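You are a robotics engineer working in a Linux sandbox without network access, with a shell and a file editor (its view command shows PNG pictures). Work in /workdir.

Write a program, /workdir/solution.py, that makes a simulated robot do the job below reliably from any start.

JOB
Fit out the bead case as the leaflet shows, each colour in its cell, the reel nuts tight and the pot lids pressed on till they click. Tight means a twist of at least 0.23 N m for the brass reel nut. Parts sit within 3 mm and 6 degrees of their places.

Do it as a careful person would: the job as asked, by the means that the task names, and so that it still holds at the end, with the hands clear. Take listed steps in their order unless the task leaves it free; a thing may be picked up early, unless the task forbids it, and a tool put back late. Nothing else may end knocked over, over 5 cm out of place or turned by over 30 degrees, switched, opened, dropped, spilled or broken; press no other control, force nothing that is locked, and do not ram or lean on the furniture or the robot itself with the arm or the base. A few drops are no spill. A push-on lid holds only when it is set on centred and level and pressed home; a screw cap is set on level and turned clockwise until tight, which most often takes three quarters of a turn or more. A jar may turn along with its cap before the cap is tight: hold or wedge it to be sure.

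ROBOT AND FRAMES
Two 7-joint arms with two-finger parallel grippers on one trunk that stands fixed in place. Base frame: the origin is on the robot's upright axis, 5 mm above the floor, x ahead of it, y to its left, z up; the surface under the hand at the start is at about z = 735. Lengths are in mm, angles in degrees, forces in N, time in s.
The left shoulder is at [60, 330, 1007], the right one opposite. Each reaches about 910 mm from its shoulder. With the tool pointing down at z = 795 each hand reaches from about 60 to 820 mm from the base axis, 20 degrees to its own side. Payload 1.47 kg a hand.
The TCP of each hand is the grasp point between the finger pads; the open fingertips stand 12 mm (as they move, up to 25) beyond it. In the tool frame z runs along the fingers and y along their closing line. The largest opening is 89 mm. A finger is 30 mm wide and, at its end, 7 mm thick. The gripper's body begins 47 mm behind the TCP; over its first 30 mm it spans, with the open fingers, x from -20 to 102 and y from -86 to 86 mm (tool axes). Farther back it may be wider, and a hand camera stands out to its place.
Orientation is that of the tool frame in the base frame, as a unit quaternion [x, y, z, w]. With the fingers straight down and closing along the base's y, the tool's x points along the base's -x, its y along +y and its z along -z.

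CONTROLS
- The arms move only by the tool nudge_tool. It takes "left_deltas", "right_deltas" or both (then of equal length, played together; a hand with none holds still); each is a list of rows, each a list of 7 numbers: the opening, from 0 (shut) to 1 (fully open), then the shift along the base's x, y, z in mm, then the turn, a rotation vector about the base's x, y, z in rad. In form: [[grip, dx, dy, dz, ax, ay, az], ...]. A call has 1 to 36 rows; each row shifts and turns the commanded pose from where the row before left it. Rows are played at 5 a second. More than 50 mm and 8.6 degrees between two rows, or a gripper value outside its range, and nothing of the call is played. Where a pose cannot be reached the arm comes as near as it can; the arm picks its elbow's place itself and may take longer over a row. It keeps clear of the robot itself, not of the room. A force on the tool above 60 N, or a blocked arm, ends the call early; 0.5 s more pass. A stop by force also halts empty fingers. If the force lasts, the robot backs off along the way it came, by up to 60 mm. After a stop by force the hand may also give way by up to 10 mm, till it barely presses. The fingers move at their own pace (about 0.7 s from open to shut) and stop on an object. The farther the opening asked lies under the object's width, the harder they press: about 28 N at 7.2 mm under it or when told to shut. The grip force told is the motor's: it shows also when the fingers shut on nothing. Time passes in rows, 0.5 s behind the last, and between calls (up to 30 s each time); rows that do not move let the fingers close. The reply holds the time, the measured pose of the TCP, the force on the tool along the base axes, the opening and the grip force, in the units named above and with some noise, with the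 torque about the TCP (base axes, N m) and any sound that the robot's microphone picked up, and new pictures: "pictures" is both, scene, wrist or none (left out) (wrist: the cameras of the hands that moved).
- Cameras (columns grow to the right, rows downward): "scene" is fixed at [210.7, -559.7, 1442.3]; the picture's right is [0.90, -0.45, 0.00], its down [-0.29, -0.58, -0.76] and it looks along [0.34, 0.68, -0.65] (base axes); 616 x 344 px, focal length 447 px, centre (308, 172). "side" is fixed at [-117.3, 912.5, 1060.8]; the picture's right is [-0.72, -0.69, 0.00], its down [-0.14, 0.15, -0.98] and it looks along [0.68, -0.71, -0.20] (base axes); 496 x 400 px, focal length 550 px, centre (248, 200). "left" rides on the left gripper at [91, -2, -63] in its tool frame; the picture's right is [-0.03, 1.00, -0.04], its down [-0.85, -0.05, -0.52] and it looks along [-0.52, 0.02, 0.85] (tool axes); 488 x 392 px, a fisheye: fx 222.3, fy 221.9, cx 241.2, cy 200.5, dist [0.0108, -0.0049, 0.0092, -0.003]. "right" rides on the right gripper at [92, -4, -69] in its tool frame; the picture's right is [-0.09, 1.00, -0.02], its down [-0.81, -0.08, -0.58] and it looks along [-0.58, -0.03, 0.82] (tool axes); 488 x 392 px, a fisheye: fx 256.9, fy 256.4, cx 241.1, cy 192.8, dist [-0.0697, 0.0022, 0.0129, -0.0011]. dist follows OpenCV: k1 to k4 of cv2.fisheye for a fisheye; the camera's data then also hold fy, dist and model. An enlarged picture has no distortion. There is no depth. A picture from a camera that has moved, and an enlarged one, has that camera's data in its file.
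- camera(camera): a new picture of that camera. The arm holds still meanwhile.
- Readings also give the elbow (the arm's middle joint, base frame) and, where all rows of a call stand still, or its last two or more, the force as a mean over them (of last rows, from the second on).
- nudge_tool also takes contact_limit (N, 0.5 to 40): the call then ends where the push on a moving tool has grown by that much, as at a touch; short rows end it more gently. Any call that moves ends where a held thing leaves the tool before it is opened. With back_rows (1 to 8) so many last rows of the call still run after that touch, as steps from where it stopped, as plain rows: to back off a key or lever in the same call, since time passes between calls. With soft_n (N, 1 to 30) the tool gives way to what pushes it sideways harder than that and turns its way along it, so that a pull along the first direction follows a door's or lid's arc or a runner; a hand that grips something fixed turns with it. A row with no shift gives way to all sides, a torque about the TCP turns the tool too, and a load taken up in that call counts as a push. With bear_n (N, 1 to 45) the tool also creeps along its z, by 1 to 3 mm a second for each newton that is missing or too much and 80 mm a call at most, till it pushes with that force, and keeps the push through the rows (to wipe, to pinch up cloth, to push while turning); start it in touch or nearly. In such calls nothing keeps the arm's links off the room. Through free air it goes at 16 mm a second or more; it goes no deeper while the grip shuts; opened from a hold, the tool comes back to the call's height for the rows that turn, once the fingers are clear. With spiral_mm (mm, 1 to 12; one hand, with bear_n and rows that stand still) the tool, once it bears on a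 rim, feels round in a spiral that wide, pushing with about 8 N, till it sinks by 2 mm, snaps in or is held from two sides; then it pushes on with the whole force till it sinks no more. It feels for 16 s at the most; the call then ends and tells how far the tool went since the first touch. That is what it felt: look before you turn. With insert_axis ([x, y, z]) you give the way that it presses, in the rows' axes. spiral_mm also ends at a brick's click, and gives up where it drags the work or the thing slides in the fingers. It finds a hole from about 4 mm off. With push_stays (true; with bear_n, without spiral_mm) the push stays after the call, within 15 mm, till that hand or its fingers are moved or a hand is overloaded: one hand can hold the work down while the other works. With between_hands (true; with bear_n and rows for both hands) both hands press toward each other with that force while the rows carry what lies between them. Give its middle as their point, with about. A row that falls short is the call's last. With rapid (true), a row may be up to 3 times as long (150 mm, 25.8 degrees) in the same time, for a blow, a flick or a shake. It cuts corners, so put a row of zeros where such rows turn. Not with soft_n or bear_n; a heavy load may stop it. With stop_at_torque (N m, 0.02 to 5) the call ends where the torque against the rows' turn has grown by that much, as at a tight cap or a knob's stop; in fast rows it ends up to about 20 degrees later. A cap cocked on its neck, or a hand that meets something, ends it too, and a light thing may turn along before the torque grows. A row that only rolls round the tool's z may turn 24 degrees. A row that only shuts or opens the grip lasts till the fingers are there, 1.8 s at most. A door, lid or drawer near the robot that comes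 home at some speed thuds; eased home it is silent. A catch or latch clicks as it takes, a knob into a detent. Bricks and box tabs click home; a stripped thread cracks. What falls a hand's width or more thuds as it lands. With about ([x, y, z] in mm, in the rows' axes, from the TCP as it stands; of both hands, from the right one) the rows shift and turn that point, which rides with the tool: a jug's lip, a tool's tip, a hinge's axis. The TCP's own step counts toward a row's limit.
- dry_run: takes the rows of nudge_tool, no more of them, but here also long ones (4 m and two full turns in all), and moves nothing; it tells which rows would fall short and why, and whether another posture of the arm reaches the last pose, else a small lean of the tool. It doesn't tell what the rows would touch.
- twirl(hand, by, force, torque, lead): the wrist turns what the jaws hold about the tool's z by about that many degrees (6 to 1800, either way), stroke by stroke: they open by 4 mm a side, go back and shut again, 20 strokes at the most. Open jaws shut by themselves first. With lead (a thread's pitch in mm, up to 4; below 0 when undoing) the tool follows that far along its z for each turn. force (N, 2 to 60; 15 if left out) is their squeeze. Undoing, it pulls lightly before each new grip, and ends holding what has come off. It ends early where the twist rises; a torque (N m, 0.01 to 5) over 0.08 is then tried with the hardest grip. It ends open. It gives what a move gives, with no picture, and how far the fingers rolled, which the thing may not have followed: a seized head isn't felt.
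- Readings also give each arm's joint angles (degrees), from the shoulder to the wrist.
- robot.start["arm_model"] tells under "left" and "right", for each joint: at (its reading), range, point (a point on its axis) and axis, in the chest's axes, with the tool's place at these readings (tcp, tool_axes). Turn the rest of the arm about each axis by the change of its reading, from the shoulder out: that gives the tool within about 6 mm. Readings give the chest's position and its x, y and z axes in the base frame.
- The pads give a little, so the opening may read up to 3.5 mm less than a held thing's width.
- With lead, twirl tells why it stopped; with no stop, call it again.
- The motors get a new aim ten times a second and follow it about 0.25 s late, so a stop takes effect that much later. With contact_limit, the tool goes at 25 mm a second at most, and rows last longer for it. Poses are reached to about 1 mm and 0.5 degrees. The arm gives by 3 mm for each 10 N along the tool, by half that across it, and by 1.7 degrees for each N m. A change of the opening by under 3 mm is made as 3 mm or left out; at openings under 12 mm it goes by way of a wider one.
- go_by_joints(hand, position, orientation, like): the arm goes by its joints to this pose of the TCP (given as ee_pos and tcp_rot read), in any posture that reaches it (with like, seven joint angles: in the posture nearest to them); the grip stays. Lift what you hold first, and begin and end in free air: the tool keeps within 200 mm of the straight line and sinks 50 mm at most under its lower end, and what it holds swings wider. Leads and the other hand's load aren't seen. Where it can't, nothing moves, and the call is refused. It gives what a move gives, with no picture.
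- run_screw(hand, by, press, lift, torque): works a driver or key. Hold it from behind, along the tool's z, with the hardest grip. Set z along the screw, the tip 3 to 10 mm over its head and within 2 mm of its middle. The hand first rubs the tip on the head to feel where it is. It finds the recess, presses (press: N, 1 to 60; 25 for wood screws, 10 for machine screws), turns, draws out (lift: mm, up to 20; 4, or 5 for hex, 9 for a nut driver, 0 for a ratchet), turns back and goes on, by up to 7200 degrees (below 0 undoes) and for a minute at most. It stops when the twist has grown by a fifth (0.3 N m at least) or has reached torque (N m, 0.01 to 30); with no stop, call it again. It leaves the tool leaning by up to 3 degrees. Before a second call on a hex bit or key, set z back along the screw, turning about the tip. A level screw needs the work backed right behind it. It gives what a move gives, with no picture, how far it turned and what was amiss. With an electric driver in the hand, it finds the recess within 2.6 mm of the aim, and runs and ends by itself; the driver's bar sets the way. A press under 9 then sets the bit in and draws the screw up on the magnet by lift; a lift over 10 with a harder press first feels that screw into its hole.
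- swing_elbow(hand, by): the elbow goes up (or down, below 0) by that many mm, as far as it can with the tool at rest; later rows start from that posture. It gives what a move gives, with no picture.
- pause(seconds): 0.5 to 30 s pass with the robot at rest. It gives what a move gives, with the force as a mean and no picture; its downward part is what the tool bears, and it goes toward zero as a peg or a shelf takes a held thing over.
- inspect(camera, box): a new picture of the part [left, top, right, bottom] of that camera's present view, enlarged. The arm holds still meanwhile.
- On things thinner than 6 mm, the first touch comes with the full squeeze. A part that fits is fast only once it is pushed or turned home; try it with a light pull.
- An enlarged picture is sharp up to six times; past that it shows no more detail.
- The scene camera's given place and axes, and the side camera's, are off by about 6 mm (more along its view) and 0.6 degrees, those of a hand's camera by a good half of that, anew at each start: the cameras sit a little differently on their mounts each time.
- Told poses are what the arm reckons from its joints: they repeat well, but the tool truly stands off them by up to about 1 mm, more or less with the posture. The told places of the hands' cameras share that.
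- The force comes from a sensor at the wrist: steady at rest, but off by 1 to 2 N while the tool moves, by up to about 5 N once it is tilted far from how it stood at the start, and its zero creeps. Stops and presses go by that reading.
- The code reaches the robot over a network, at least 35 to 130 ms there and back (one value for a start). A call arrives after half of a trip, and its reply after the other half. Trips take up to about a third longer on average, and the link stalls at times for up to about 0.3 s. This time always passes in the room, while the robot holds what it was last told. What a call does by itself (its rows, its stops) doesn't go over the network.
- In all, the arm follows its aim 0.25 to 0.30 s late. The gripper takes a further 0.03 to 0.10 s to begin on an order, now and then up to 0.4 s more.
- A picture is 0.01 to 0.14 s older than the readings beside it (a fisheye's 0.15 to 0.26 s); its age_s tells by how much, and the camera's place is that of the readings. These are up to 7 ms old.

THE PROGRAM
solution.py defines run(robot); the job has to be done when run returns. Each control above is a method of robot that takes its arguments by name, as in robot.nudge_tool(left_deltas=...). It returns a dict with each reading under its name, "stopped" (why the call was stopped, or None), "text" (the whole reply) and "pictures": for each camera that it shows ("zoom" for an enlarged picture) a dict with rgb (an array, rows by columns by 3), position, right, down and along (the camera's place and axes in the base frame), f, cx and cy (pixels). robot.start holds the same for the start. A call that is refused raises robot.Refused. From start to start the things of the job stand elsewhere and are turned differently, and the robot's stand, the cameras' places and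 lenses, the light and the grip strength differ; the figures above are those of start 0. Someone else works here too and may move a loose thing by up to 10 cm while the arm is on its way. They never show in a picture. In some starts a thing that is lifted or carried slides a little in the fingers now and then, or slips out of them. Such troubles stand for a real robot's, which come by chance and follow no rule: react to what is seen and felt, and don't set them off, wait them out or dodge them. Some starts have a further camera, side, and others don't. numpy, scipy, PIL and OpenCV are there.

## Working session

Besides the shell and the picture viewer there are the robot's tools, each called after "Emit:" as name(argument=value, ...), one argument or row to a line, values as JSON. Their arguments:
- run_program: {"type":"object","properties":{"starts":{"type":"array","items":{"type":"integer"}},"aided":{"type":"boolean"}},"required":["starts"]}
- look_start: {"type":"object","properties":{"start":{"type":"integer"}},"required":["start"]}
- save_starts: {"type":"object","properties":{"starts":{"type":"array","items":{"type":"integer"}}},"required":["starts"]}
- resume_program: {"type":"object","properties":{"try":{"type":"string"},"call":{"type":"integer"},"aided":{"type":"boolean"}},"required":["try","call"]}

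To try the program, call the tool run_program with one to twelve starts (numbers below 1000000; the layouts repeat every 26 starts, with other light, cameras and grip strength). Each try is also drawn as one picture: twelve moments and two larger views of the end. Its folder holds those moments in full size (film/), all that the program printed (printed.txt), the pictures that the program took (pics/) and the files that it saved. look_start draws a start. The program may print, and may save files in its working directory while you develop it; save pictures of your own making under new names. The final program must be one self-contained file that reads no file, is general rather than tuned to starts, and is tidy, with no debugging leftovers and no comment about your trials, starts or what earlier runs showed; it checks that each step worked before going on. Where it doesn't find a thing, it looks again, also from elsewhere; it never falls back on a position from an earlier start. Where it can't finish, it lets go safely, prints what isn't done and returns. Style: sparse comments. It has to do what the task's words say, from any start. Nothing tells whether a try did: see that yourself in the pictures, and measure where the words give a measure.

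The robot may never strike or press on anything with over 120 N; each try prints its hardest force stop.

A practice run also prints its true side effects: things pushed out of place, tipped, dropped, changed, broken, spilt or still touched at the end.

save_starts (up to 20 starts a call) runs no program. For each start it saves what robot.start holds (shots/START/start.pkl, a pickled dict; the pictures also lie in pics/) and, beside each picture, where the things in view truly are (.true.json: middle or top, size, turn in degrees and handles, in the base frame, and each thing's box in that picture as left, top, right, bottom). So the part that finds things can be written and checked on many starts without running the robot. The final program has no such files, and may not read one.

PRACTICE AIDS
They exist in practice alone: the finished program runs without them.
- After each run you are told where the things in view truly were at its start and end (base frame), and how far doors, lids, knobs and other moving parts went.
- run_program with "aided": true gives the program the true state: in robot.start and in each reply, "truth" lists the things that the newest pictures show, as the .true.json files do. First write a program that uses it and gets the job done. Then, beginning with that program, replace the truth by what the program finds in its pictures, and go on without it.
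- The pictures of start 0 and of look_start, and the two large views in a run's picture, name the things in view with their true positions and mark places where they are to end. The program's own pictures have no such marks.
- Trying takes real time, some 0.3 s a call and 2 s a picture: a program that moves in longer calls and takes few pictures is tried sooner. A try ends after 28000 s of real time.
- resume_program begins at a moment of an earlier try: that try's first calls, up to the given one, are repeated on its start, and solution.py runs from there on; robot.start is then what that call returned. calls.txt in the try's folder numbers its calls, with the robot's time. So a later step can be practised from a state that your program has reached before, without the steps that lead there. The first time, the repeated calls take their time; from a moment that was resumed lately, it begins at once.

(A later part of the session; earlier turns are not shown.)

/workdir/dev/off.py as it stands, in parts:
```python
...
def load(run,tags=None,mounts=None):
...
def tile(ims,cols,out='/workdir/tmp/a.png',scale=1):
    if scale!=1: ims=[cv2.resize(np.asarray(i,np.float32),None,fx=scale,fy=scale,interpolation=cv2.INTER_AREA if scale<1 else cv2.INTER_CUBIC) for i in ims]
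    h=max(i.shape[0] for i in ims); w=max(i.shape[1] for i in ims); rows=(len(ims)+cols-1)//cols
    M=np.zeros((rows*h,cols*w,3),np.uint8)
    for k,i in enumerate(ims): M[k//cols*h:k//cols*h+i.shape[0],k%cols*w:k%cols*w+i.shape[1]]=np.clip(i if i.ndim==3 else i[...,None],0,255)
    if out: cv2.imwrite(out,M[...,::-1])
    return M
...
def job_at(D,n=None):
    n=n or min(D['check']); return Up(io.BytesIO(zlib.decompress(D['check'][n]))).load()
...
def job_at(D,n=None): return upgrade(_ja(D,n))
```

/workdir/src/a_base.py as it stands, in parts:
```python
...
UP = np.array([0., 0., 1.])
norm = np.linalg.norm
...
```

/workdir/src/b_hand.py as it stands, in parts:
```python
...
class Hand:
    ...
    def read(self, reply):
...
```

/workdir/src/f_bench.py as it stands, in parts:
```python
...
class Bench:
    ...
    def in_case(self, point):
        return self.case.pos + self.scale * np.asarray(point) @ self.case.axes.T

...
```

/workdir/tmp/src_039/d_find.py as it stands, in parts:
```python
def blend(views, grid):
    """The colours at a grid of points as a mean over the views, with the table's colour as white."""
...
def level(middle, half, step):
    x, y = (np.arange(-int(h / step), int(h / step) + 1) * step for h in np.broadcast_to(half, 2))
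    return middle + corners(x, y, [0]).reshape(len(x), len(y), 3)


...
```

Emit:
run_program(
  starts=[46,104,105,106,107,108,109,110,111,112,113,114],
)

```text
start 46: the program ran to its end; ended at 1604 s after 1120 calls; force stops 0; side effects: none; picture: runs/042_start46/film.png
truly, at the start (base frame, mm): oak bead case middle [527.0, -38.0, 776.0], turned -68.0 degrees; long divider middle [685.0, 12.0, 764.0], turned -89.0 degrees; short divider middle [677.0, -210.0, 769.0], turned -138.0 degrees; short divider middle [704.0, -240.0, 769.0], turned -138.0 degrees; short divider middle [732.0, -270.0, 769.0], turned -138.0 degrees; orange bead pot middle [550.0, 408.0, 776.0], turned 86.0 degrees; purple bead pot middle [607.0, -372.0, 776.0], turned -119.0 degrees; yellow bead pot middle [427.0, -187.0, 776.0], turned 19.0 degrees; red bead pot middle [450.0, 324.0, 776.0], turned -1.0 degrees; green bead pot middle [665.0, 404.0, 776.0], turned -45.0 degrees; blue bead pot middle [668.0, 182.0, 776.0], turned 4.0 degrees; teal cord reel middle [678.0, 283.0, 766.0], turned -113.0 degrees; pink cord reel middle [438.0, 238.0, 766.0], turned -168.0 degrees; white pot lid middle [414.0, -51.0, 755.0], turned -151.0 degrees; white pot lid middle [343.0, 148.0, 755.0], turned -44.0 degrees; white pot lid middle [491.0, 190.0, 755.0], turned 46.0 degrees
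truly, at the end (base frame, mm): oak bead case middle [525.0, -38.0, 776.0], turned -68.0 degrees; long divider middle [525.0, -37.0, 771.0], turned -68.0 degrees; short divider middle [504.0, 14.0, 771.0], turned -158.0 degrees; short divider middle [524.0, -37.0, 771.0], turned -158.0 degrees; short divider middle [546.0, -89.0, 771.0], turned -158.0 degrees; orange bead pot middle [519.0, 51.0, 782.0], turned 33.0 degrees; purple bead pot middle [540.0, 0.0, 782.0], turned -38.0 degrees; yellow bead pot middle [560.0, -54.0, 782.0], turned 85.0 degrees; red bead pot middle [466.0, 29.0, 782.0], turned -119.0 degrees; green bead pot middle [489.0, -23.0, 782.0], turned -69.0 degrees; blue bead pot middle [509.0, -74.0, 782.0], turned -11.0 degrees; teal cord reel middle [530.0, -125.0, 773.0], turned -135.0 degrees; pink cord reel middle [582.0, -105.0, 773.0], turned 155.0 degrees; white pot lid middle [560.0, -54.0, 806.0], turned -174.0 degrees; white pot lid middle [489.0, -23.0, 806.0], turned -38.0 degrees; white pot lid middle [519.0, 51.0, 806.0], turned 38.0 degrees
Setback: the pot has slipped out of the fingers
The bead case is fitted out.
t 1604.0 calls 1120

start 104: the program ran to its end; ended at 1634 s after 1164 calls; force stops 0; side effects: none; picture: runs/042_start104/film.png
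truly, at the start (base frame, mm): oak bead case middle [513.0, 104.0, 762.0], turned 93.0 degrees; long divider middle [662.0, 93.0, 755.0], turned -56.0 degrees; short divider middle [644.0, -83.0, 755.0], turned -160.0 degrees; short divider middle [658.0, -121.0, 755.0], turned -160.0 degrees; short divider middle [672.0, -160.0, 755.0], turned -160.0 degrees; orange bead pot middle [438.0, 343.0, 762.0], turned -26.0 degrees; green bead pot middle [520.0, -80.0, 762.0], turned 6.0 degrees; yellow bead pot middle [409.0, 526.0, 762.0], turned 175.0 degrees; blue bead pot middle [537.0, 514.0, 762.0], turned -178.0 degrees; purple bead pot middle [706.0, 487.0, 762.0], turned -169.0 degrees; red bead pot middle [655.0, 261.0, 762.0], turned -27.0 degrees; pink cord reel middle [438.0, -77.0, 752.0], turned 13.0 degrees; teal cord reel middle [585.0, 356.0, 752.0], turned -131.0 degrees; white pot lid middle [651.0, 389.0, 741.0], turned 96.0 degrees; white pot lid middle [338.0, 338.0, 741.0], turned -37.0 degrees; white pot lid middle [516.0, 433.0, 741.0], turned 85.0 degrees
truly, at the end (base frame, mm): oak bead case middle [513.0, 104.0, 762.0], turned 94.0 degrees; long divider middle [513.0, 104.0, 757.0], turned -86.0 degrees; short divider middle [516.0, 47.0, 757.0], turned -176.0 degrees; short divider middle [512.0, 103.0, 757.0], turned -177.0 degrees; short divider middle [509.0, 160.0, 757.0], turned -176.0 degrees; orange bead pot middle [489.0, 18.0, 769.0], turned -82.0 degrees; green bead pot middle [487.0, 74.0, 769.0], turned 55.0 degrees; yellow bead pot middle [483.0, 130.0, 769.0], turned 73.0 degrees; blue bead pot middle [546.0, 22.0, 769.0], turned 127.0 degrees; purple bead pot middle [542.0, 78.0, 769.0], turned 134.0 degrees; red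 bead pot middle [539.0, 133.0, 769.0], turned -24.0 degrees; pink cord reel middle [535.0, 190.0, 759.0], turned 47.0 degrees; teal cord reel middle [480.0, 186.0, 759.0], turned -144.0 degrees; white pot lid middle [539.0, 133.0, 793.0], turned 83.0 degrees; white pot lid middle [542.0, 78.0, 793.0], turned -77.0 degrees; white pot lid middle [546.0, 22.0, 793.0], turned 29.0 degrees
Setback: the pot is not where it was
The bead case is fitted out.
t 1633.8 calls 1164

start 105: the program ran to its end; ended at 1592 s after 1123 calls; force stops 0; side effects: none; picture: runs/042_start105/film.png
truly, at the start (base frame, mm): oak bead case middle [568.0, 140.0, 769.0], turned -61.0 degrees; long divider middle [720.0, 82.0, 757.0], turned -83.0 degrees; short divider middle [753.0, -89.0, 762.0], turned -151.0 degrees; short divider middle [772.0, -123.0, 762.0], turned -151.0 degrees; short divider middle [791.0, -158.0, 762.0], turned -151.0 degrees; blue bead pot middle [351.0, 475.0, 769.0], turned -70.0 degrees; orange bead pot middle [567.0, 393.0, 769.0], turned -130.0 degrees; yellow bead pot middle [529.0, -189.0, 769.0], turned 21.0 degrees; purple bead pot middle [496.0, 275.0, 769.0], turned 77.0 degrees; red bead pot middle [416.0, 241.0, 769.0], turned 94.0 degrees; green bead pot middle [664.0, -264.0, 769.0], turned -49.0 degrees; teal cord reel middle [653.0, 496.0, 759.0], turned 158.0 degrees; pink cord reel middle [405.0, 152.0, 759.0], turned -152.0 degrees; white pot lid middle [408.0, 334.0, 748.0], turned 121.0 degrees; white pot lid middle [682.0, 302.0, 748.0], turned -133.0 degrees; white pot lid middle [478.0, 473.0, 748.0], turned -66.0 degrees
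truly, at the end (base frame, mm): oak bead case middle [568.0, 140.0, 769.0], turned -61.0 degrees; long divider middle [568.0, 140.0, 764.0], turned -61.0 degrees; short divider middle [542.0, 188.0, 764.0], turned -151.0 degrees; short divider middle [568.0, 140.0, 764.0], turned -151.0 degrees; short divider middle [594.0, 92.0, 764.0], turned -151.0 degrees; blue bead pot middle [552.0, 226.0, 775.0], turned -147.0 degrees; orange bead pot middle [579.0, 177.0, 775.0], turned -177.0 degrees; yellow bead pot middle [605.0, 130.0, 775.0], turned 19.0 degrees; purple bead pot middle [503.0, 200.0, 775.0], turned 120.0 degrees; red bead pot middle [531.0, 151.0, 775.0], turned 92.0 degrees; green bead pot middle [557.0, 102.0, 775.0], turned 25.0 degrees; teal cord reel middle [583.0, 55.0, 766.0], turned 114.0 degrees; pink cord reel middle [632.0, 81.0, 766.0], turned 131.0 degrees; white pot lid middle [552.0, 226.0, 799.0], turned 106.0 degrees; white pot lid middle [579.0, 177.0, 799.0], turned -119.0 degrees; white pot lid middle [531.0, 151.0, 799.0], turned -97.0 degrees
Setback: the reel is not where it was
The bead case is fitted out.
t 1592.3 calls 1123

start 106: the program ran to its end; ended at 1487 s after 1068 calls; force stops 0; side effects: none; picture: runs/042_start106/film.png
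truly, at the start (base frame, mm): oak bead case middle [508.0, 30.0, 775.0], turned -81.0 degrees; long divider middle [635.0, 82.0, 767.0], turned -79.0 degrees; short divider middle [649.0, -141.0, 767.0], turned -163.0 degrees; short divider middle [662.0, -183.0, 767.0], turned -163.0 degrees; short divider middle [674.0, -224.0, 767.0], turned -163.0 degrees; orange bead pot middle [528.0, 272.0, 774.0], turned -51.0 degrees; purple bead pot middle [300.0, 424.0, 774.0], turned 121.0 degrees; yellow bead pot middle [435.0, 323.0, 774.0], turned -56.0 degrees; red bead pot middle [727.0, 68.0, 774.0], turned 100.0 degrees; blue bead pot middle [607.0, 337.0, 774.0], turned -2.0 degrees; green bead pot middle [371.0, 72.0, 774.0], turned 50.0 degrees; pink cord reel middle [737.0, -79.0, 764.0], turned -53.0 degrees; teal cord reel middle [416.0, 241.0, 764.0], turned -50.0 degrees; white pot lid middle [726.0, 351.0, 752.0], turned 77.0 degrees; white pot lid middle [337.0, 241.0, 752.0], turned -99.0 degrees; white pot lid middle [430.0, 422.0, 752.0], turned 121.0 degrees
truly, at the end (base frame, mm): oak bead case middle [507.0, 31.0, 775.0], turned -81.0 degrees; long divider middle [507.0, 31.0, 769.0], turned -81.0 degrees; short divider middle [498.0, 91.0, 769.0], turned -171.0 degrees; short divider middle [507.0, 32.0, 769.0], turned -171.0 degrees; short divider middle [515.0, -28.0, 769.0], turned -171.0 degrees; orange bead pot middle [523.0, 125.0, 782.0], turned -88.0 degrees; purple bead pot middle [531.0, 65.0, 782.0], turned 55.0 degrees; yellow bead pot middle [540.0, 6.0, 782.0], turned -92.0 degrees; red bead pot middle [464.0, 116.0, 782.0], turned 109.0 degrees; blue bead pot middle [472.0, 56.0, 782.0], turned -38.0 degrees; green bead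 pot middle [481.0, -3.0, 782.0], turned 43.0 degrees; pink cord reel middle [491.0, -61.0, 771.0], turned -13.0 degrees; teal cord reel middle [550.0, -52.0, 771.0], turned -86.0 degrees; white pot lid middle [523.0, 125.0, 807.0], turned -80.0 degrees; white pot lid middle [531.0, 65.0, 807.0], turned -121.0 degrees; white pot lid middle [464.0, 116.0, 807.0], turned 25.0 degrees
The bead case is fitted out.
t 1486.9 calls 1068

start 107: the program ran to its end; ended at 1483 s after 1059 calls; force stops 0; side effects: none; picture: runs/042_start107/film.png
truly, at the start (base frame, mm): oak bead case middle [527.0, -192.0, 760.0], turned -118.0 degrees; long divider middle [666.0, -218.0, 748.0], turned -105.0 degrees; short divider middle [605.0, -393.0, 753.0], turned 157.0 degrees; short divider middle [588.0, -432.0, 753.0], turned 157.0 degrees; short divider middle [572.0, -471.0, 753.0], turned 157.0 degrees; purple bead pot middle [702.0, 192.0, 760.0], turned 3.0 degrees; green bead pot middle [733.0, -26.0, 760.0], turned 135.0 degrees; yellow bead pot middle [528.0, -549.0, 760.0], turned -104.0 degrees; orange bead pot middle [632.0, 94.0, 760.0], turned 57.0 degrees; red bead pot middle [382.0, -454.0, 760.0], turned -133.0 degrees; blue bead pot middle [709.0, 60.0, 760.0], turned -139.0 degrees; teal cord reel middle [500.0, 106.0, 750.0], turned 41.0 degrees; pink cord reel middle [489.0, 6.0, 750.0], turned -77.0 degrees; white pot lid middle [595.0, 195.0, 738.0], turned -126.0 degrees; white pot lid middle [367.0, -157.0, 738.0], turned 86.0 degrees; white pot lid middle [431.0, 247.0, 738.0], turned 34.0 degrees
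truly, at the end (base frame, mm): oak bead case middle [526.0, -191.0, 760.0], turned -118.0 degrees; long divider middle [526.0, -191.0, 755.0], turned -118.0 degrees; short divider middle [553.0, -140.0, 755.0], turned 152.0 degrees; short divider middle [526.0, -191.0, 755.0], turned 152.0 degrees; short divider middle [498.0, -243.0, 755.0], turned 152.0 degrees; purple bead pot middle [593.0, -128.0, 767.0], turned -71.0 degrees; green bead pot middle [565.0, -180.0, 767.0], turned 136.0 degrees; yellow bead pot middle [538.0, -231.0, 767.0], turned -28.0 degrees; orange bead pot middle [541.0, -100.0, 767.0], turned -1.0 degrees; red bead pot middle [514.0, -152.0, 767.0], turned -102.0 degrees; blue bead pot middle [485.0, -203.0, 767.0], turned -93.0 degrees; teal cord reel middle [459.0, -255.0, 757.0], turned 56.0 degrees; pink cord reel middle [510.0, -283.0, 757.0], turned -76.0 degrees; white pot lid middle [593.0, -128.0, 792.0], turned -80.0 degrees; white pot lid middle [565.0, -180.0, 792.0], turned 73.0 degrees; white pot lid middle [541.0, -100.0, 792.0], turned 36.0 degrees
The bead case is fitted out.
t 1483.4 calls 1059

start 108: the program ran to its end; ended at 1564 s after 1114 calls; force stops 0; side effects: none; picture: runs/042_start108/film.png
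truly, at the start (base frame, mm): oak bead case middle [501.0, -44.0, 761.0], turned -100.0 degrees; long divider middle [693.0, 56.0, 753.0], turned -91.0 degrees; short divider middle [637.0, -259.0, 753.0], turned -149.0 degrees; short divider middle [659.0, -298.0, 753.0], turned -149.0 degrees; short divider middle [682.0, -336.0, 753.0], turned -149.0 degrees; purple bead pot middle [748.0, 165.0, 761.0], turned 68.0 degrees; green bead pot middle [540.0, 343.0, 761.0], turned 169.0 degrees; yellow bead pot middle [759.0, 80.0, 761.0], turned -61.0 degrees; orange bead pot middle [539.0, -228.0, 761.0], turned -17.0 degrees; red bead pot middle [631.0, 325.0, 761.0], turned 80.0 degrees; blue bead pot middle [417.0, 151.0, 761.0], turned 108.0 degrees; teal cord reel middle [759.0, -79.0, 750.0], turned -65.0 degrees; pink cord reel middle [531.0, -338.0, 750.0], turned -124.0 degrees; white pot lid middle [726.0, -192.0, 738.0], turned -171.0 degrees; white pot lid middle [616.0, 206.0, 738.0], turned 74.0 degrees; white pot lid middle [584.0, 124.0, 738.0], turned -66.0 degrees
truly, at the end (base frame, mm): oak bead case middle [500.0, -45.0, 761.0], turned -100.0 degrees; long divider middle [499.0, -45.0, 756.0], turned -100.0 degrees; short divider middle [510.0, 16.0, 756.0], turned 170.0 degrees; short divider middle [500.0, -45.0, 756.0], turned 170.0 degrees; short divider middle [489.0, -105.0, 756.0], turned 170.0 degrees; purple bead pot middle [547.0, 41.0, 768.0], turned 13.0 degrees; green bead pot middle [535.0, -20.0, 768.0], turned 83.0 degrees; yellow bead pot middle [524.0, -80.0, 768.0], turned -102.0 degrees; orange bead pot middle [485.0, 51.0, 768.0], turned -57.0 degrees; red bead pot middle [475.0, -8.0, 768.0], turned 24.0 degrees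; blue bead pot middle [463.0, -69.0, 768.0], turned 83.0 degrees; teal cord reel middle [454.0, -130.0, 758.0], turned -12.0 degrees; pink cord reel middle [513.0, -141.0, 758.0], turned -106.0 degrees; white pot lid middle [463.0, -69.0, 794.0], turned 161.0 degrees; white pot lid middle [547.0, 41.0, 794.0], turned 34.0 degrees; white pot lid middle [535.0, -20.0, 794.0], turned -91.0 degrees
Setback: the pot is not where it was
The bead case is fitted out.
t 1563.6 calls 1114

start 109: the program ran to its end; ended at 1554 s after 1104 calls; force stops 0; side effects: none; picture: runs/042_start109/film.png
truly, at the start (base frame, mm): oak bead case middle [600.0, -57.0, 770.0], turned -99.0 degrees; long divider middle [711.0, -81.0, 763.0], turned -93.0 degrees; short divider middle [682.0, -241.0, 763.0], turned 173.0 degrees; short divider middle [677.0, -281.0, 763.0], turned -7.0 degrees; short divider middle [672.0, -321.0, 763.0], turned 173.0 degrees; orange bead pot middle [469.0, -106.0, 770.0], turned -13.0 degrees; purple bead pot middle [526.0, 99.0, 770.0], turned 104.0 degrees; yellow bead pot middle [423.0, 207.0, 770.0], turned 37.0 degrees; red bead pot middle [609.0, 258.0, 770.0], turned 173.0 degrees; blue bead pot middle [503.0, 269.0, 770.0], turned -109.0 degrees; green bead pot middle [789.0, 3.0, 770.0], turned -170.0 degrees; pink cord reel middle [481.0, -391.0, 760.0], turned 18.0 degrees; teal cord reel middle [485.0, 44.0, 760.0], turned -173.0 degrees; white pot lid middle [667.0, 143.0, 749.0], turned 10.0 degrees; white pot lid middle [656.0, 218.0, 749.0], turned 76.0 degrees; white pot lid middle [493.0, 167.0, 749.0], turned -44.0 degrees
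truly, at the end (base frame, mm): oak bead case middle [599.0, -57.0, 770.0], turned -99.0 degrees; long divider middle [599.0, -57.0, 765.0], turned -99.0 degrees; short divider middle [608.0, -2.0, 765.0], turned 171.0 degrees; short divider middle [599.0, -57.0, 765.0], turned -9.0 degrees; short divider middle [590.0, -112.0, 765.0], turned 171.0 degrees; orange bead pot middle [640.0, 20.0, 776.0], turned 23.0 degrees; purple bead pot middle [630.0, -35.0, 776.0], turned -174.0 degrees; yellow bead pot middle [621.0, -91.0, 776.0], turned 58.0 degrees; red bead pot middle [585.0, 31.0, 776.0], turned 118.0 degrees; blue bead pot middle [576.0, -24.0, 776.0], turned -149.0 degrees; green bead pot middle [567.0, -81.0, 776.0], turned -164.0 degrees; pink cord reel middle [558.0, -135.0, 767.0], turned 53.0 degrees; teal cord reel middle [612.0, -144.0, 767.0], turned 161.0 degrees; white pot lid middle [630.0, -35.0, 800.0], turned 1.0 degrees; white pot lid middle [640.0, 20.0, 800.0], turned 37.0 degrees; white pot lid middle [567.0, -81.0, 800.0], turned -84.0 degrees
Setback: the pot is not where it was
The bead case is fitted out.
t 1554.2 calls 1104

start 110: the program ran to its end; ended at 1425 s after 996 calls; force stops 0; side effects: none; picture: runs/042_start110/film.png
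truly, at the start (base frame, mm): oak bead case middle [581.0, -71.0, 765.0], turned -120.0 degrees; long divider middle [733.0, -55.0, 757.0], turned -113.0 degrees; short divider middle [685.0, -326.0, 757.0], turned 128.0 degrees; short divider middle [650.0, -353.0, 757.0], turned 128.0 degrees; short divider middle [598.0, -404.0, 752.0], turned 136.0 degrees; red bead pot middle [741.0, -208.0, 764.0], turned 53.0 degrees; purple bead pot middle [558.0, 301.0, 764.0], turned 168.0 degrees; yellow bead pot middle [675.0, 143.0, 764.0], turned -3.0 degrees; orange bead pot middle [688.0, 310.0, 764.0], turned -112.0 degrees; green bead pot middle [558.0, 153.0, 764.0], turned 161.0 degrees; blue bead pot middle [848.0, 122.0, 764.0], turned -9.0 degrees; teal cord reel middle [347.0, -368.0, 754.0], turned -54.0 degrees; pink cord reel middle [745.0, 220.0, 754.0], turned -50.0 degrees; white pot lid middle [483.0, 62.0, 741.0], turned 85.0 degrees; white pot lid middle [476.0, 276.0, 741.0], turned -138.0 degrees; white pot lid middle [447.0, -10.0, 741.0], turned -127.0 degrees
truly, at the end (base frame, mm): oak bead case middle [577.0, -67.0, 765.0], turned -121.0 degrees; long divider middle [577.0, -67.0, 759.0], turned -121.0 degrees; short divider middle [609.0, -15.0, 759.0], turned 149.0 degrees; short divider middle [578.0, -67.0, 759.0], turned 149.0 degrees; short divider middle [546.0, -119.0, 759.0], turned 149.0 degrees; red bead pot middle [650.0, -6.0, 772.0], turned 37.0 degrees; purple bead pot middle [618.0, -57.0, 772.0], turned 92.0 degrees; yellow bead pot middle [587.0, -110.0, 772.0], turned -80.0 degrees; orange bead pot middle [598.0, 26.0, 772.0], turned 171.0 degrees; green bead pot middle [566.0, -26.0, 772.0], turned 99.0 degrees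; blue bead pot middle [535.0, -78.0, 772.0], turned -69.0 degrees; teal cord reel middle [504.0, -130.0, 761.0], turned -25.0 degrees; pink cord reel middle [556.0, -161.0, 761.0], turned -141.0 degrees; white pot lid middle [650.0, -6.0, 797.0], turned 54.0 degrees; white pot lid middle [566.0, -26.0, 797.0], turned -110.0 degrees; white pot lid middle [618.0, -57.0, 797.0], turned -143.0 degrees
The bead case is fitted out.
t 1425.1 calls 996

start 111: the program ran to its end; ended at 1481 s after 1065 calls; force stops 0; side effects: none; picture: runs/042_start111/film.png
truly, at the start (base frame, mm): oak bead case middle [611.0, -85.0, 761.0], turned -104.0 degrees; long divider middle [754.0, -4.0, 753.0], turned -93.0 degrees; short divider middle [769.0, -169.0, 753.0], turned 173.0 degrees; short divider middle [764.0, -209.0, 753.0], turned 173.0 degrees; short divider middle [759.0, -249.0, 753.0], turned 173.0 degrees; red bead pot middle [626.0, 321.0, 760.0], turned -11.0 degrees; purple bead pot middle [717.0, -345.0, 760.0], turned 173.0 degrees; yellow bead pot middle [554.0, 211.0, 760.0], turned 64.0 degrees; orange bead pot middle [493.0, 154.0, 760.0], turned 140.0 degrees; green bead pot middle [784.0, 149.0, 760.0], turned -35.0 degrees; blue bead pot middle [819.0, 214.0, 760.0], turned -106.0 degrees; teal cord reel middle [476.0, -54.0, 751.0], turned -2.0 degrees; pink cord reel middle [725.0, 153.0, 751.0], turned 95.0 degrees; white pot lid middle [554.0, 311.0, 740.0], turned -118.0 degrees; white pot lid middle [467.0, 337.0, 740.0], turned 79.0 degrees; white pot lid middle [450.0, -272.0, 740.0], turned 125.0 degrees
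truly, at the end (base frame, mm): oak bead case middle [609.0, -89.0, 761.0], turned -104.0 degrees; long divider middle [610.0, -89.0, 755.0], turned -104.0 degrees; short divider middle [623.0, -34.0, 755.0], turned 166.0 degrees; short divider middle [609.0, -89.0, 755.0], turned 166.0 degrees; short divider middle [596.0, -143.0, 755.0], turned 166.0 degrees; red bead pot middle [656.0, -13.0, 767.0], turned -85.0 degrees; purple bead pot middle [643.0, -68.0, 767.0], turned -141.0 degrees; yellow bead pot middle [630.0, -123.0, 767.0], turned 95.0 degrees; orange bead pot middle [602.0, -1.0, 767.0], turned -174.0 degrees; green bead pot middle [589.0, -55.0, 767.0], turned -79.0 degrees; blue bead pot middle [575.0, -110.0, 767.0], turned -150.0 degrees; teal cord reel middle [562.0, -164.0, 757.0], turned -29.0 degrees; pink cord reel middle [618.0, -177.0, 757.0], turned 35.0 degrees; white pot lid middle [589.0, -55.0, 791.0], turned -177.0 degrees; white pot lid middle [602.0, -1.0, 791.0], turned 110.0 degrees; white pot lid middle [575.0, -110.0, 791.0], turned 141.0 degrees
The bead case is fitted out.
t 1481.0 calls 1065

start 112: the program ran to its end; ended at 1714 s after 1122 calls; force stops 0; side effects: none; picture: runs/042_start112/film.png
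truly, at the start (base frame, mm): oak bead case middle [651.0, 4.0, 757.0], turned -89.0 degrees; long divider middle [777.0, -35.0, 750.0], turned -104.0 degrees; short divider middle [732.0, -181.0, 750.0], turned 173.0 degrees; short divider middle [728.0, -221.0, 750.0], turned 174.0 degrees; short divider middle [724.0, -261.0, 750.0], turned 174.0 degrees; blue bead pot middle [716.0, 383.0, 756.0], turned -59.0 degrees; orange bead pot middle [549.0, 95.0, 756.0], turned 91.0 degrees; yellow bead pot middle [628.0, 245.0, 756.0], turned -174.0 degrees; purple bead pot middle [840.0, -73.0, 756.0], turned 42.0 degrees; red bead pot middle [747.0, -381.0, 756.0], turned 14.0 degrees; green bead pot middle [511.0, 300.0, 756.0], turned 92.0 degrees; teal cord reel middle [704.0, 192.0, 747.0], turned 121.0 degrees; pink cord reel middle [547.0, -102.0, 747.0], turned -38.0 degrees; white pot lid middle [875.0, 155.0, 736.0], turned -147.0 degrees; white pot lid middle [734.0, 247.0, 736.0], turned -177.0 degrees; white pot lid middle [869.0, 406.0, 736.0], turned -31.0 degrees
truly, at the end (base frame, mm): oak bead case middle [648.0, 3.0, 757.0], turned -91.0 degrees; long divider middle [648.0, 4.0, 751.0], turned -91.0 degrees; short divider middle [649.0, 59.0, 751.0], turned 179.0 degrees; short divider middle [648.0, 3.0, 751.0], turned 180.0 degrees; short divider middle [648.0, -51.0, 751.0], turned 179.0 degrees; blue bead pot middle [676.0, 86.0, 763.0], turned -119.0 degrees; orange bead pot middle [675.0, 31.0, 763.0], turned 29.0 degrees; yellow bead pot middle [676.0, -24.0, 763.0], turned 171.0 degrees; purple bead pot middle [622.0, 87.0, 763.0], turned 44.0 degrees; red bead pot middle [621.0, 32.0, 763.0], turned 57.0 degrees; green bead pot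 middle [620.0, -24.0, 763.0], turned 47.0 degrees; teal cord reel middle [621.0, -79.0, 753.0], turned 118.0 degrees; pink cord reel middle [676.0, -80.0, 753.0], turned -32.0 degrees; white pot lid middle [676.0, 86.0, 786.0], turned -177.0 degrees; white pot lid middle [675.0, 31.0, 786.0], turned 139.0 degrees; white pot lid middle [621.0, 32.0, 786.0], turned -48.0 degrees
The bead case is fitted out.
t 1714.0 calls 1122

start 113: the program ran to its end; ended at 1556 s after 1062 calls; force stops 0; side effects: none; picture: runs/042_start113/film.png
truly, at the start (base frame, mm): oak bead case middle [523.0, -18.0, 771.0], turned -101.0 degrees; long divider middle [670.0, -46.0, 763.0], turned -80.0 degrees; short divider middle [623.0, -214.0, 763.0], turned -154.0 degrees; short divider middle [642.0, -254.0, 763.0], turned -154.0 degrees; short divider middle [662.0, -294.0, 763.0], turned -154.0 degrees; green bead pot middle [520.0, -264.0, 771.0], turned 80.0 degrees; red bead pot middle [484.0, 171.0, 771.0], turned -2.0 degrees; yellow bead pot middle [428.0, 54.0, 771.0], turned -171.0 degrees; purple bead pot middle [489.0, 295.0, 771.0], turned -5.0 degrees; orange bead pot middle [705.0, 395.0, 771.0], turned -126.0 degrees; blue bead pot middle [711.0, 174.0, 771.0], turned -105.0 degrees; teal cord reel middle [643.0, 252.0, 760.0], turned -29.0 degrees; pink cord reel middle [753.0, 303.0, 760.0], turned 19.0 degrees; white pot lid middle [463.0, -215.0, 748.0], turned 48.0 degrees; white pot lid middle [432.0, -305.0, 748.0], turned 20.0 degrees; white pot lid middle [383.0, 131.0, 748.0], turned 139.0 degrees
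truly, at the end (base frame, mm): oak bead case middle [522.0, -19.0, 771.0], turned -102.0 degrees; long divider middle [522.0, -19.0, 765.0], turned -102.0 degrees; short divider middle [535.0, 41.0, 765.0], turned 168.0 degrees; short divider middle [522.0, -19.0, 765.0], turned 168.0 degrees; short divider middle [510.0, -79.0, 765.0], turned 168.0 degrees; green bead pot middle [571.0, 65.0, 778.0], turned 113.0 degrees; red bead pot middle [558.0, 4.0, 778.0], turned -29.0 degrees; yellow bead pot middle [545.0, -56.0, 778.0], turned -123.0 degrees; purple bead pot middle [511.0, 77.0, 778.0], turned -67.0 degrees; orange bead pot middle [499.0, 17.0, 778.0], turned 178.0 degrees; blue bead pot middle [486.0, -42.0, 778.0], turned 168.0 degrees; teal cord reel middle [475.0, -103.0, 767.0], turned -56.0 degrees; pink cord reel middle [533.0, -115.0, 767.0], turned -69.0 degrees; white pot lid middle [545.0, -56.0, 804.0], turned 141.0 degrees; white pot lid middle [486.0, -42.0, 804.0], turned 53.0 degrees; white pot lid middle [558.0, 4.0, 804.0], turned 142.0 degrees
Setback: the nut has slipped out of the fingers
Setback: the lid has slipped out of the fingers
The bead case is fitted out.
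t 1555.9 calls 1062

start 114: the program ran to its end; ended at 1601 s after 1118 calls; force stops 0; side effects: none; picture: runs/042_start114/film.png
truly, at the start (base frame, mm): oak bead case middle [602.0, 157.0, 767.0], turned -96.0 degrees; long divider middle [727.0, 201.0, 759.0], turned -82.0 degrees; short divider middle [706.0, -35.0, 759.0], turned 152.0 degrees; short divider middle [687.0, -71.0, 759.0], turned 152.0 degrees; short divider middle [667.0, -107.0, 759.0], turned 152.0 degrees; green bead pot middle [478.0, 47.0, 766.0], turned -40.0 degrees; red bead pot middle [868.0, -91.0, 766.0], turned -138.0 degrees; yellow bead pot middle [549.0, 439.0, 766.0], turned -70.0 degrees; orange bead pot middle [806.0, 267.0, 766.0], turned -142.0 degrees; blue bead pot middle [587.0, 547.0, 766.0], turned -87.0 degrees; purple bead pot middle [742.0, 406.0, 766.0], turned 107.0 degrees; teal cord reel middle [450.0, 353.0, 756.0], turned 20.0 degrees; pink cord reel middle [537.0, 325.0, 756.0], turned -19.0 degrees; white pot lid middle [456.0, 232.0, 745.0], turned -27.0 degrees; white pot lid middle [724.0, 541.0, 745.0], turned -143.0 degrees; white pot lid middle [388.0, 424.0, 745.0], turned -100.0 degrees
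truly, at the end (base frame, mm): oak bead case middle [600.0, 154.0, 767.0], turned -96.0 degrees; long divider middle [600.0, 154.0, 761.0], turned -95.0 degrees; short divider middle [605.0, 210.0, 761.0], turned 174.0 degrees; short divider middle [600.0, 154.0, 761.0], turned 175.0 degrees; short divider middle [595.0, 98.0, 761.0], turned 174.0 degrees; green bead pot middle [637.0, 236.0, 773.0], turned -108.0 degrees; red bead pot middle [631.0, 180.0, 773.0], turned -156.0 degrees; yellow bead pot middle [625.0, 123.0, 773.0], turned -150.0 degrees; orange bead pot middle [580.0, 241.0, 773.0], turned 167.0 degrees; blue bead pot middle [575.0, 185.0, 773.0], turned -152.0 degrees; purple bead pot middle [569.0, 128.0, 773.0], turned 57.0 degrees; teal cord reel middle [565.0, 73.0, 763.0], turned -2.0 degrees; pink cord reel middle [621.0, 67.0, 763.0], turned 5.0 degrees; white pot lid middle [631.0, 180.0, 797.0], turned -63.0 degrees; white pot lid middle [580.0, 241.0, 797.0], turned 152.0 degrees; white pot lid middle [575.0, 185.0, 797.0], turned -165.0 degrees
Setback: the lid has slipped out of the fingers
The bead case is fitted out.
t 1601.0 calls 1118
```

```bash
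cd /workdir && cp -r src tmp/src_042 && cat > dev/chk.py <<'E'
import sys,glob,re,numpy as np
for run in sorted(sum((glob.glob(f'/workdir/runs/{a}_start*') for a in sys.argv[1:]),[])):
    L=open(run+'/trace.txt').read().split('\n'); T=[]; cur=[]; brisk=[]
    for l in L:
        if 'roll<tighten' in l:
            cur.append(float(re.search(r' T (\S+)',l).group(1)))
            if len(cur)==21: brisk.append(('stop' if 'stopped' in l else 'slip'))
        elif cur: T.append(round(float(np.convolve(cur[:20],np.ones(3)/3).max()),2)); cur=[]
    F=max(np.linalg.norm(np.array(m.split(),float)) for l in L for m in re.findall(r' F \[([^]]*)\]',l))
    print(run[-12:],'torque',T,brisk,'snaps',sum('snap' in l for l in L),'Fmax',round(F),'thuds',sum('thud' in l for l in L),'crack',sum('crack' in l for l in L))
E
python dev/chk.py 041 042
cat > tmp/leaf.py <<'E'
exec(open('/workdir/dev/off.py').read())
ims=[]
for run in sys.argv[1:]:
    D,V=load(run,['look_over','off_seat']); j=job_at(D,max(D['check'])); b=j.bench; L=b.leaflet
    page=level(np.array([50.,L.size*L.PLAN_AT,0]),(48,84),0.6)[...,::-1]
    a=np.clip(blend(V[:24],L.foot+page@L.axes.T)*200,0,255)[::-1,::-1]
    g=level(0*UP,(150,85.7),0.6/0.56); g=b.in_case(g+45*UP); v=V[-1]
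    c=np.clip(blend([v for v in V if v.tag=='off_seat'][-16:],g)*260,0,255).transpose(1,0,2)[::-1]
    ims+=[a,c]
tile(ims,4)
E
python tmp/leaf.py 042_start{46,104,105,106,107,110,113,114}
```

```text
/041_start15 torque [0.32, 0.34] [] snaps 6 Fmax 30 thuds 0 crack 0
/041_start19 torque [0.36, 0.36] [] snaps 6 Fmax 25 thuds 0 crack 0
/041_start20 torque [] [] snaps 0 Fmax 9 thuds 0 crack 0
/041_start24 torque [0.31, 0.39] [] snaps 6 Fmax 15 thuds 0 crack 0
/041_start25 torque [0.32, 0.3] [] snaps 6 Fmax 32 thuds 0 crack 0
/041_start38 torque [0.3, 0.36] [] snaps 6 Fmax 19 thuds 0 crack 0
/041_start48 torque [0.31, 0.31] [] snaps 6 Fmax 40 thuds 0 crack 0
/041_start49 torque [0.31, 0.34] [] snaps 6 Fmax 15 thuds 0 crack 0
042_start104 torque [0.28, 0.27] ['slip', 'stop'] snaps 6 Fmax 42 thuds 0 crack 0
042_start105 torque [0.29, 0.3] ['stop'] snaps 6 Fmax 35 thuds 0 crack 0
042_start106 torque [0.32, 0.34] [] snaps 6 Fmax 26 thuds 0 crack 0
042_start107 torque [0.36, 0.33] [] snaps 6 Fmax 41 thuds 0 crack 0
042_start108 torque [0.26, 0.27] ['slip', 'slip'] snaps 6 Fmax 21 thuds 0 crack 0
042_start109 torque [0.31, 0.34] [] snaps 6 Fmax 25 thuds 0 crack 0
042_start110 torque [0.4, 0.31] [] snaps 6 Fmax 24 thuds 0 crack 0
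042_start111 torque [0.37, 0.33] [] snaps 6 Fmax 40 thuds 0 crack 0
042_start112 torque [0.22, 0.23] ['slip', 'slip'] snaps 6 Fmax 20 thuds 0 crack 0
042_start113 torque [0.29, 0.29] [] snaps 6 Fmax 30 thuds 0 crack 0
042_start114 torque [0.34, 0.34] [] snaps 6 Fmax 24 thuds 0 crack 0
/042_start46 torque [0.31, 0.3] [] snaps 6 Fmax 33 thuds 0 crack 0
```

View /workdir/tmp/a.png

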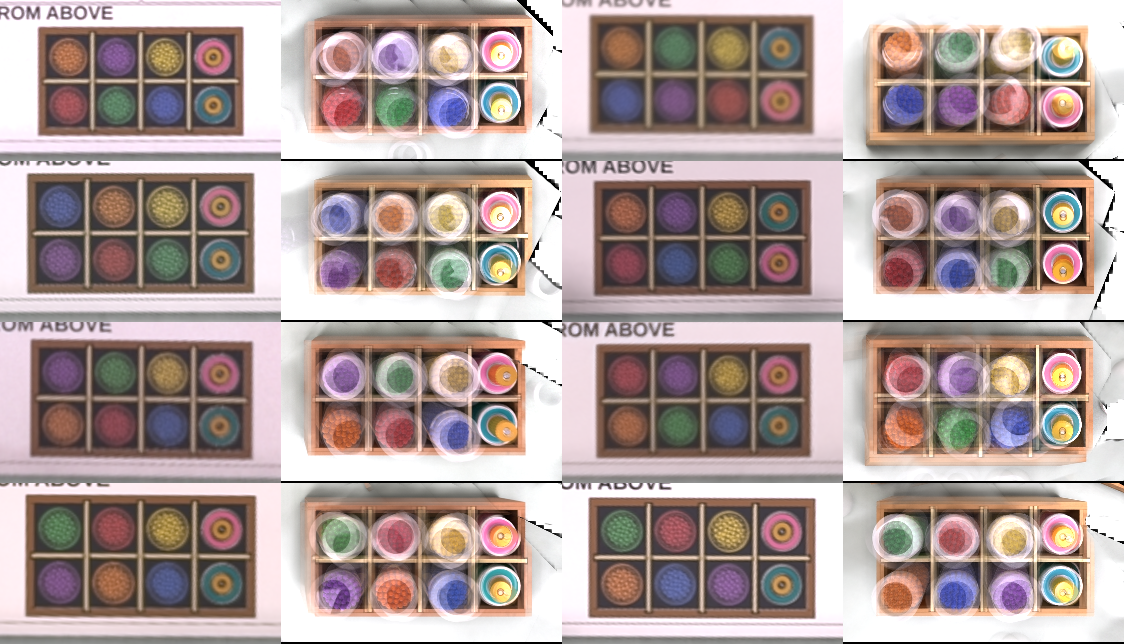

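```bash
cd /workdir && grep -l -E "twirl|rapid" dev/*.py runs/*/solution.py | head -20 | tr '\n' ' '; grep -h -i "twirl" runs/*/trace.txt | head -3 | cut -c1-400; grep -h -E "twirl|rapid" $(grep -l -E "twirl|rapid" runs/*/solution.py) | sort -u | cut -c1-220; grep -n -E "roll<tighten" runs/042_start112/trace.txt | sed -E 's/.*#([0-9]+) t[0-9]+ (.) .* F (\[[^]]*\]) T (\S+) o (\S+).*/\1\2 \4/' | tr '\n' ' '; grep -E "jaws<turn_nut" runs/042_start112/trace.txt | tail -2 | cut -c1-170; for s in 104 108 110 112; do grep -E "jaws<turn_nut" runs/042_start$s/trace.txt | tail -1 | grep -o "o [0-9.]* g [0-9.]*"; done
```

```text
dev/e10.py dev/e14.py dev/e4.py dev/e5.py runs/007_start26/solution.py runs/008_start26/solution.py runs/013_start26/solution.py runs/017_start26/solution.py runs/024_start26/solution.py runs/026_start26/solution.py         R.read(robot.twirl(hand='right',by=360,lead=1.0,force=20,torque=0.3)); R.show('twirl'); R.zoom(T,35,'nut'); case(R)
        R.read(robot.twirl(hand='right',by=720,lead=1.0,force=20,torque=0.3)); R.show('twirl'); R.zoom(T,35,'nut')
        R.read(robot.twirl(hand='right',by=720,lead=1.0,force=20,torque=0.3)); R.show('twirl'); R.zoom(T,35,'nut'); case(R)
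        back(); L.last=r=robot.twirl(hand='left',by=80,force=60,torque=t); print('twirl',t,r['text'].split('\n')[-3:],r['right_ft_force'])
        except robot.Refused as e: print(e); L.roll(-125,25,rapid=True)
        shot('rapid')
        try: L.roll(-140,70,rapid=True)
    r=R.read(robot.twirl(hand='right',by=90,force=60,torque=0.2,lead=1.0)); print(r['text'][-500:]); st(R,T,'a')
    r=R.read(robot.twirl(hand='right',by=90,force=60,torque=0.25,lead=1.0)); print(r['text'][-500:]); st(R,T,'a')
    r=R.read(robot.twirl(hand='right',by=90,force=60,torque=0.35,lead=1.0)); print(r['text'][-900:]); st(R,T,'a')
400R 0.1 401R 0.16 402R 0.17 403R 0.25 404R 0.24 405R 0.16 406R 0.2 407R 0.18 408R 0.18 409R 0.15 410R 0.14 411R 0.11 412R 0.08 413R 0.06 414R 0.03 415R 0.09 416R 0.13 417R 0.15 418R 0.23 419R 0.26 420R 0.17 564R 0.14 565R 0.13 566R 0.1 567R 0.06 568R 0.05 569R 0.03 570R 0.05 571R 0.12 572R 0.14 573R 0.22 574R 0.23 575R 0.23 576R 0.21 577R 0.19 578R 0.1 579R 0.16 580R 0.13 581R 0.11 582R 0.05 583R 0.04 584R 0.11   #555 t913 R rest<jaws<turn_nut [619.5 -79.8 797.3] [79.4  0.1] F [-0.4 -0.1 -0.1] T 0.03 o 32.3 g 0.1 q [ 19   5  -4 -52]
  #562 t921 R rest<jaws<turn_nut [620.5 -79.7 798.8] [158.9   0.3] F [-0.5 -1.4  0.3] T 0.04 o 21.8 g 28.2 q [   7   21  -17 -124]
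o 22.4 g 27.9
o 24.0 g 27.8
o 24.1 g 27.8
o 21.8 g 28.2
```

```bash
cd /workdir && cat dev/e14.py dev/e15.py dev/e16.py | cut -c1-240 | head -70; for r in 024 025 026 027 028; do for d in runs/${r}_start*; do echo "== $d"; head -c 700 $d/printed.txt; done; done
```

```text
def st(R,T,tag=''):
    R.zoom(T,25,tag); print([(t['name'],t['centre'],t['yaw']) for t in LOG[-1]['truth'] if 'case' in t['name'] or 'pink' in t['name'] or 'nut' in t['name']])
def main(robot):
    R=H(robot,'right')
    T=np.array([536.9,190.4,789.2])
    g=34/88.8
    a=np.radians(23.5)
    R.jaws(34)
    R.rows([[g,0,0,0,0,0,a]]*9+[[g,0,0,0,0,0,0]]); R.show('back'); st(R,T,'a')
    R.jaws(0); R.show('shut')
    for i in range(24):
        R.rows([[0,0,0,0,0,0,-np.radians(1.5)]]); R.show('step')
    R.jaws(34)
    r=R.read(robot.twirl(hand='right',by=90,force=60,torque=0.35,lead=1.0)); print(r['text'][-900:]); st(R,T,'a')
    r=R.read(robot.twirl(hand='right',by=90,force=60,torque=0.25,lead=1.0)); print(r['text'][-500:]); st(R,T,'a')
    r=R.read(robot.twirl(hand='right',by=90,force=60,torque=0.2,lead=1.0)); print(r['text'][-500:]); st(R,T,'a')
def main(robot):
    R=H(robot,'right')
    t=[t for t in robot.start['truth'] if ('reel' in t['name'] or 'pot' == t['name'][-3:]) and t['centre'][1]<0]
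    t.sort(key=lambda t:'pot' in t['name'])
    for t in t[:2]:
        P=np.array(t['centre']); top=t['foot_top_z'][1]
        R.go([P[0],P[1],top+80],down(0),grip=.8,hold=1)
        r=R.zoom(P,60); t=[u for u in r['truth'] if u['name']==t['name']][0]; P=np.array(t['centre']); print(t['name'],P)
        R.go([P[0],P[1],top+80],down(0),grip=.8,hold=1)
        R.go([P[0],P[1],top+18],down(0),step=10,hold=2); R.jaws(0); R.show('shut')
        u=P[:2]-[60,-330]; u/=np.linalg.norm(u)
        out=[]
        for i in range(14):
            k=np.clip(R.f[:2]*.3,-1,1)-(u*1.0 if i<3 else 0)
            R.rows([[0,*k,-3,0,0,0]]); out.append((round(float(top+24-R.p[2]),1),float(R.f[2]),round(float(np.hypot(*R.f[:2])),1)))
            if R.f[2]>45 or R.p[2]<top-5: break
        print(out)
        R.go(R.p+[0,0,out[-1][1]*.65]); R.jaws(70); R.by([0,0,90])
def main(robot):
    R=H(robot,'right'); L=H(robot,'left'); park(L); park(R)
    def pr(t): print(t,R.p,Rot.from_matrix(R.R@np.diag([-1.,1,-1])).as_euler('ZYX',degrees=True))
    R.go([550,0,900],down(180),hold=2); pr('start')
    for i in range(12): R.rows([[1,.25,0,0,0,0,0]]); pr('x+.25')
    for i in range(12): R.rows([[1,-.25,0,0,0,0,0]]); pr('x-.25')
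    for i in range(4): R.rows([[1,0,0,20,0,0,0]]); R.rows([[1,0,0,-20,0,0,0]]); pr('updown')
    for i in range(4): R.rows([[1,0,0,20,0,0,0]]+[[1,0,0,-4,0,0,0]]*5); pr('updown slow')
    a=np.radians(23.5)
    for i in range(4): R.rows([[1,0,0,0,0,0,a]]*5); R.rows([[1,0,0,0,0,0,-a]]*5); pr('roll')
    for i in range(4): R.rows([[1,0,0,0,0,0,a]]*5); R.jaws(30); R.rows([[R.grip,0,0,0,0,0,-a]]*5); R.jaws(89); pr('roll+jaws')
    for i in range(4): R.rows([[1,0,0,0,0,0,0]]*2); pr('hold')
    for i in range(4): R.rows([[1,40,20,0,0,0,0]]*3); R.rows([[1,-40,-20,0,0,0,0]]*3); pr('far')
    for i in range(4): R.rows([[1,0,0,0,0,0,0]]*2); pr('hold')
    for i in range(4): R.rows([[1,40,20,0,0,0,0]]*3+[[1,-40,-20,0,0,0,0]]*3); pr('far1')
    for i in range(2): R.rows([[1,0,0,0,0,0,0]]*2); pr('hold')
    for i in range(6): R.rows([[1,0,0,-1,0,0,0]]*5,contact_limit=2); pr('guard')
== runs/024_start26
zero 0.0 [-109.6  -17.2  129.   133.5   21.6   37.4  -11. ] [-1.1, -1.1, 12.1]
shut [22 21 16 15 15  9 10  6  6  1  3  9 14 19 25 23] mean 0.128 g 27.5 F [ 0.4 -0.4  0.5] z 803.1
deep [17 24 22 18 14 21 13 18 14 13 10  2  4  0  5  3] mean 0.121 g 27.9 F [ 0.2 -0.4  2.2] z 800.9
shallow [ 9 15 21 23 13 18 17 13 14  6 10  9  6  4  0  8] mean 0.118 g 28.1 F [ 0.4 -0.1  0.3] z 806.2
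twirl 0.2 ['fingers rolled: 1.0', 'strokes: 2', 'stopped: the twist at the wrist rose to the torque asked for'] [-1.2, -0.9, 11.8]
twirl 0.24 ['fingers rolled: 20.0', 'strokes: 2', 'stopped: the twist at the wrist rose to the torque asked for'] [-1.1, -1.1, 11.9]
twirl 0.28 ['chest axes: [[1.0, 0.0, 0.0003], [0.0, 1.== runs/025_start26
zero 0.0
undo base [ -4 -12 -16 -20 -18 -22 -18 -20 -16 -17 -11  -7 -14 -11  -6  -2  -6  -3   4   1  -5  -9]
redo base [18 21 15 21 19 21 14 17 15 14 12 12  7  4 -1  5  0  3  7 13 14 20 24 24 23 13]
slide [(3.1, 807.2), (5.8, 807.2), (8.6, 807.2), (11.1, 807.2), (12.7, 806.9), (12.5, 805.4), (12.9, 804.5), (12.8, 803.7), (12.9, 802.9)]
8.4 [478.3 187.  819.8]
[478.6 186.6 812.3]
top 20 [0.01 0.09 0.06 0.13 0.08 0.01 0.05 0.12] [-0.5 -2.6 17.8] [482.5 184.  812.3]
top 44 [0.1  0.07 0.08 0.11 0.13 0.15 0.14 0.16] [-15.4  -4.5  43.4] [480.2 179.4 812.1]
== runs/026_start26
[2 3 3 2 2 3 3 6 5] 9
.05 1.7 0.05 13.1 []
[ 5 10  9 15] 4
0.11 15.3 0.15 13.2 []
[19] 1
0.16 18.5 0.19 13.2 []
slow -11.9 0.23 13.2 []
slow -14.5 0.16 13.0 []
fast -71.6 0.16 13.0 []
fast -75.7 0.07 13.0 []
row 1 steps farther than a row can; nothing moved
rapid -103.3 0.13 13.0 []
row 1 steps farther than a row can; nothing moved
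rapid -105.0 0.1 13.0 []
impact -51.4 0.08 12.9 []
impact -51.8 0.07 13.0 []
impact -51.9 0.04 13.0 []
== runs/027_start26
Setback: the nut does not come tight
Setback: the nut has shifted in the fingers
Setback: the nut has slipped out of the fingers
Setback: the nut does not go in
Setback: the nut does not go in
Setback: the nut is not where it was
Not done: nut in back cell 4, pot in back cell 3, lid in back cell 3
== runs/028_start26
The bead case is fitted out.
```

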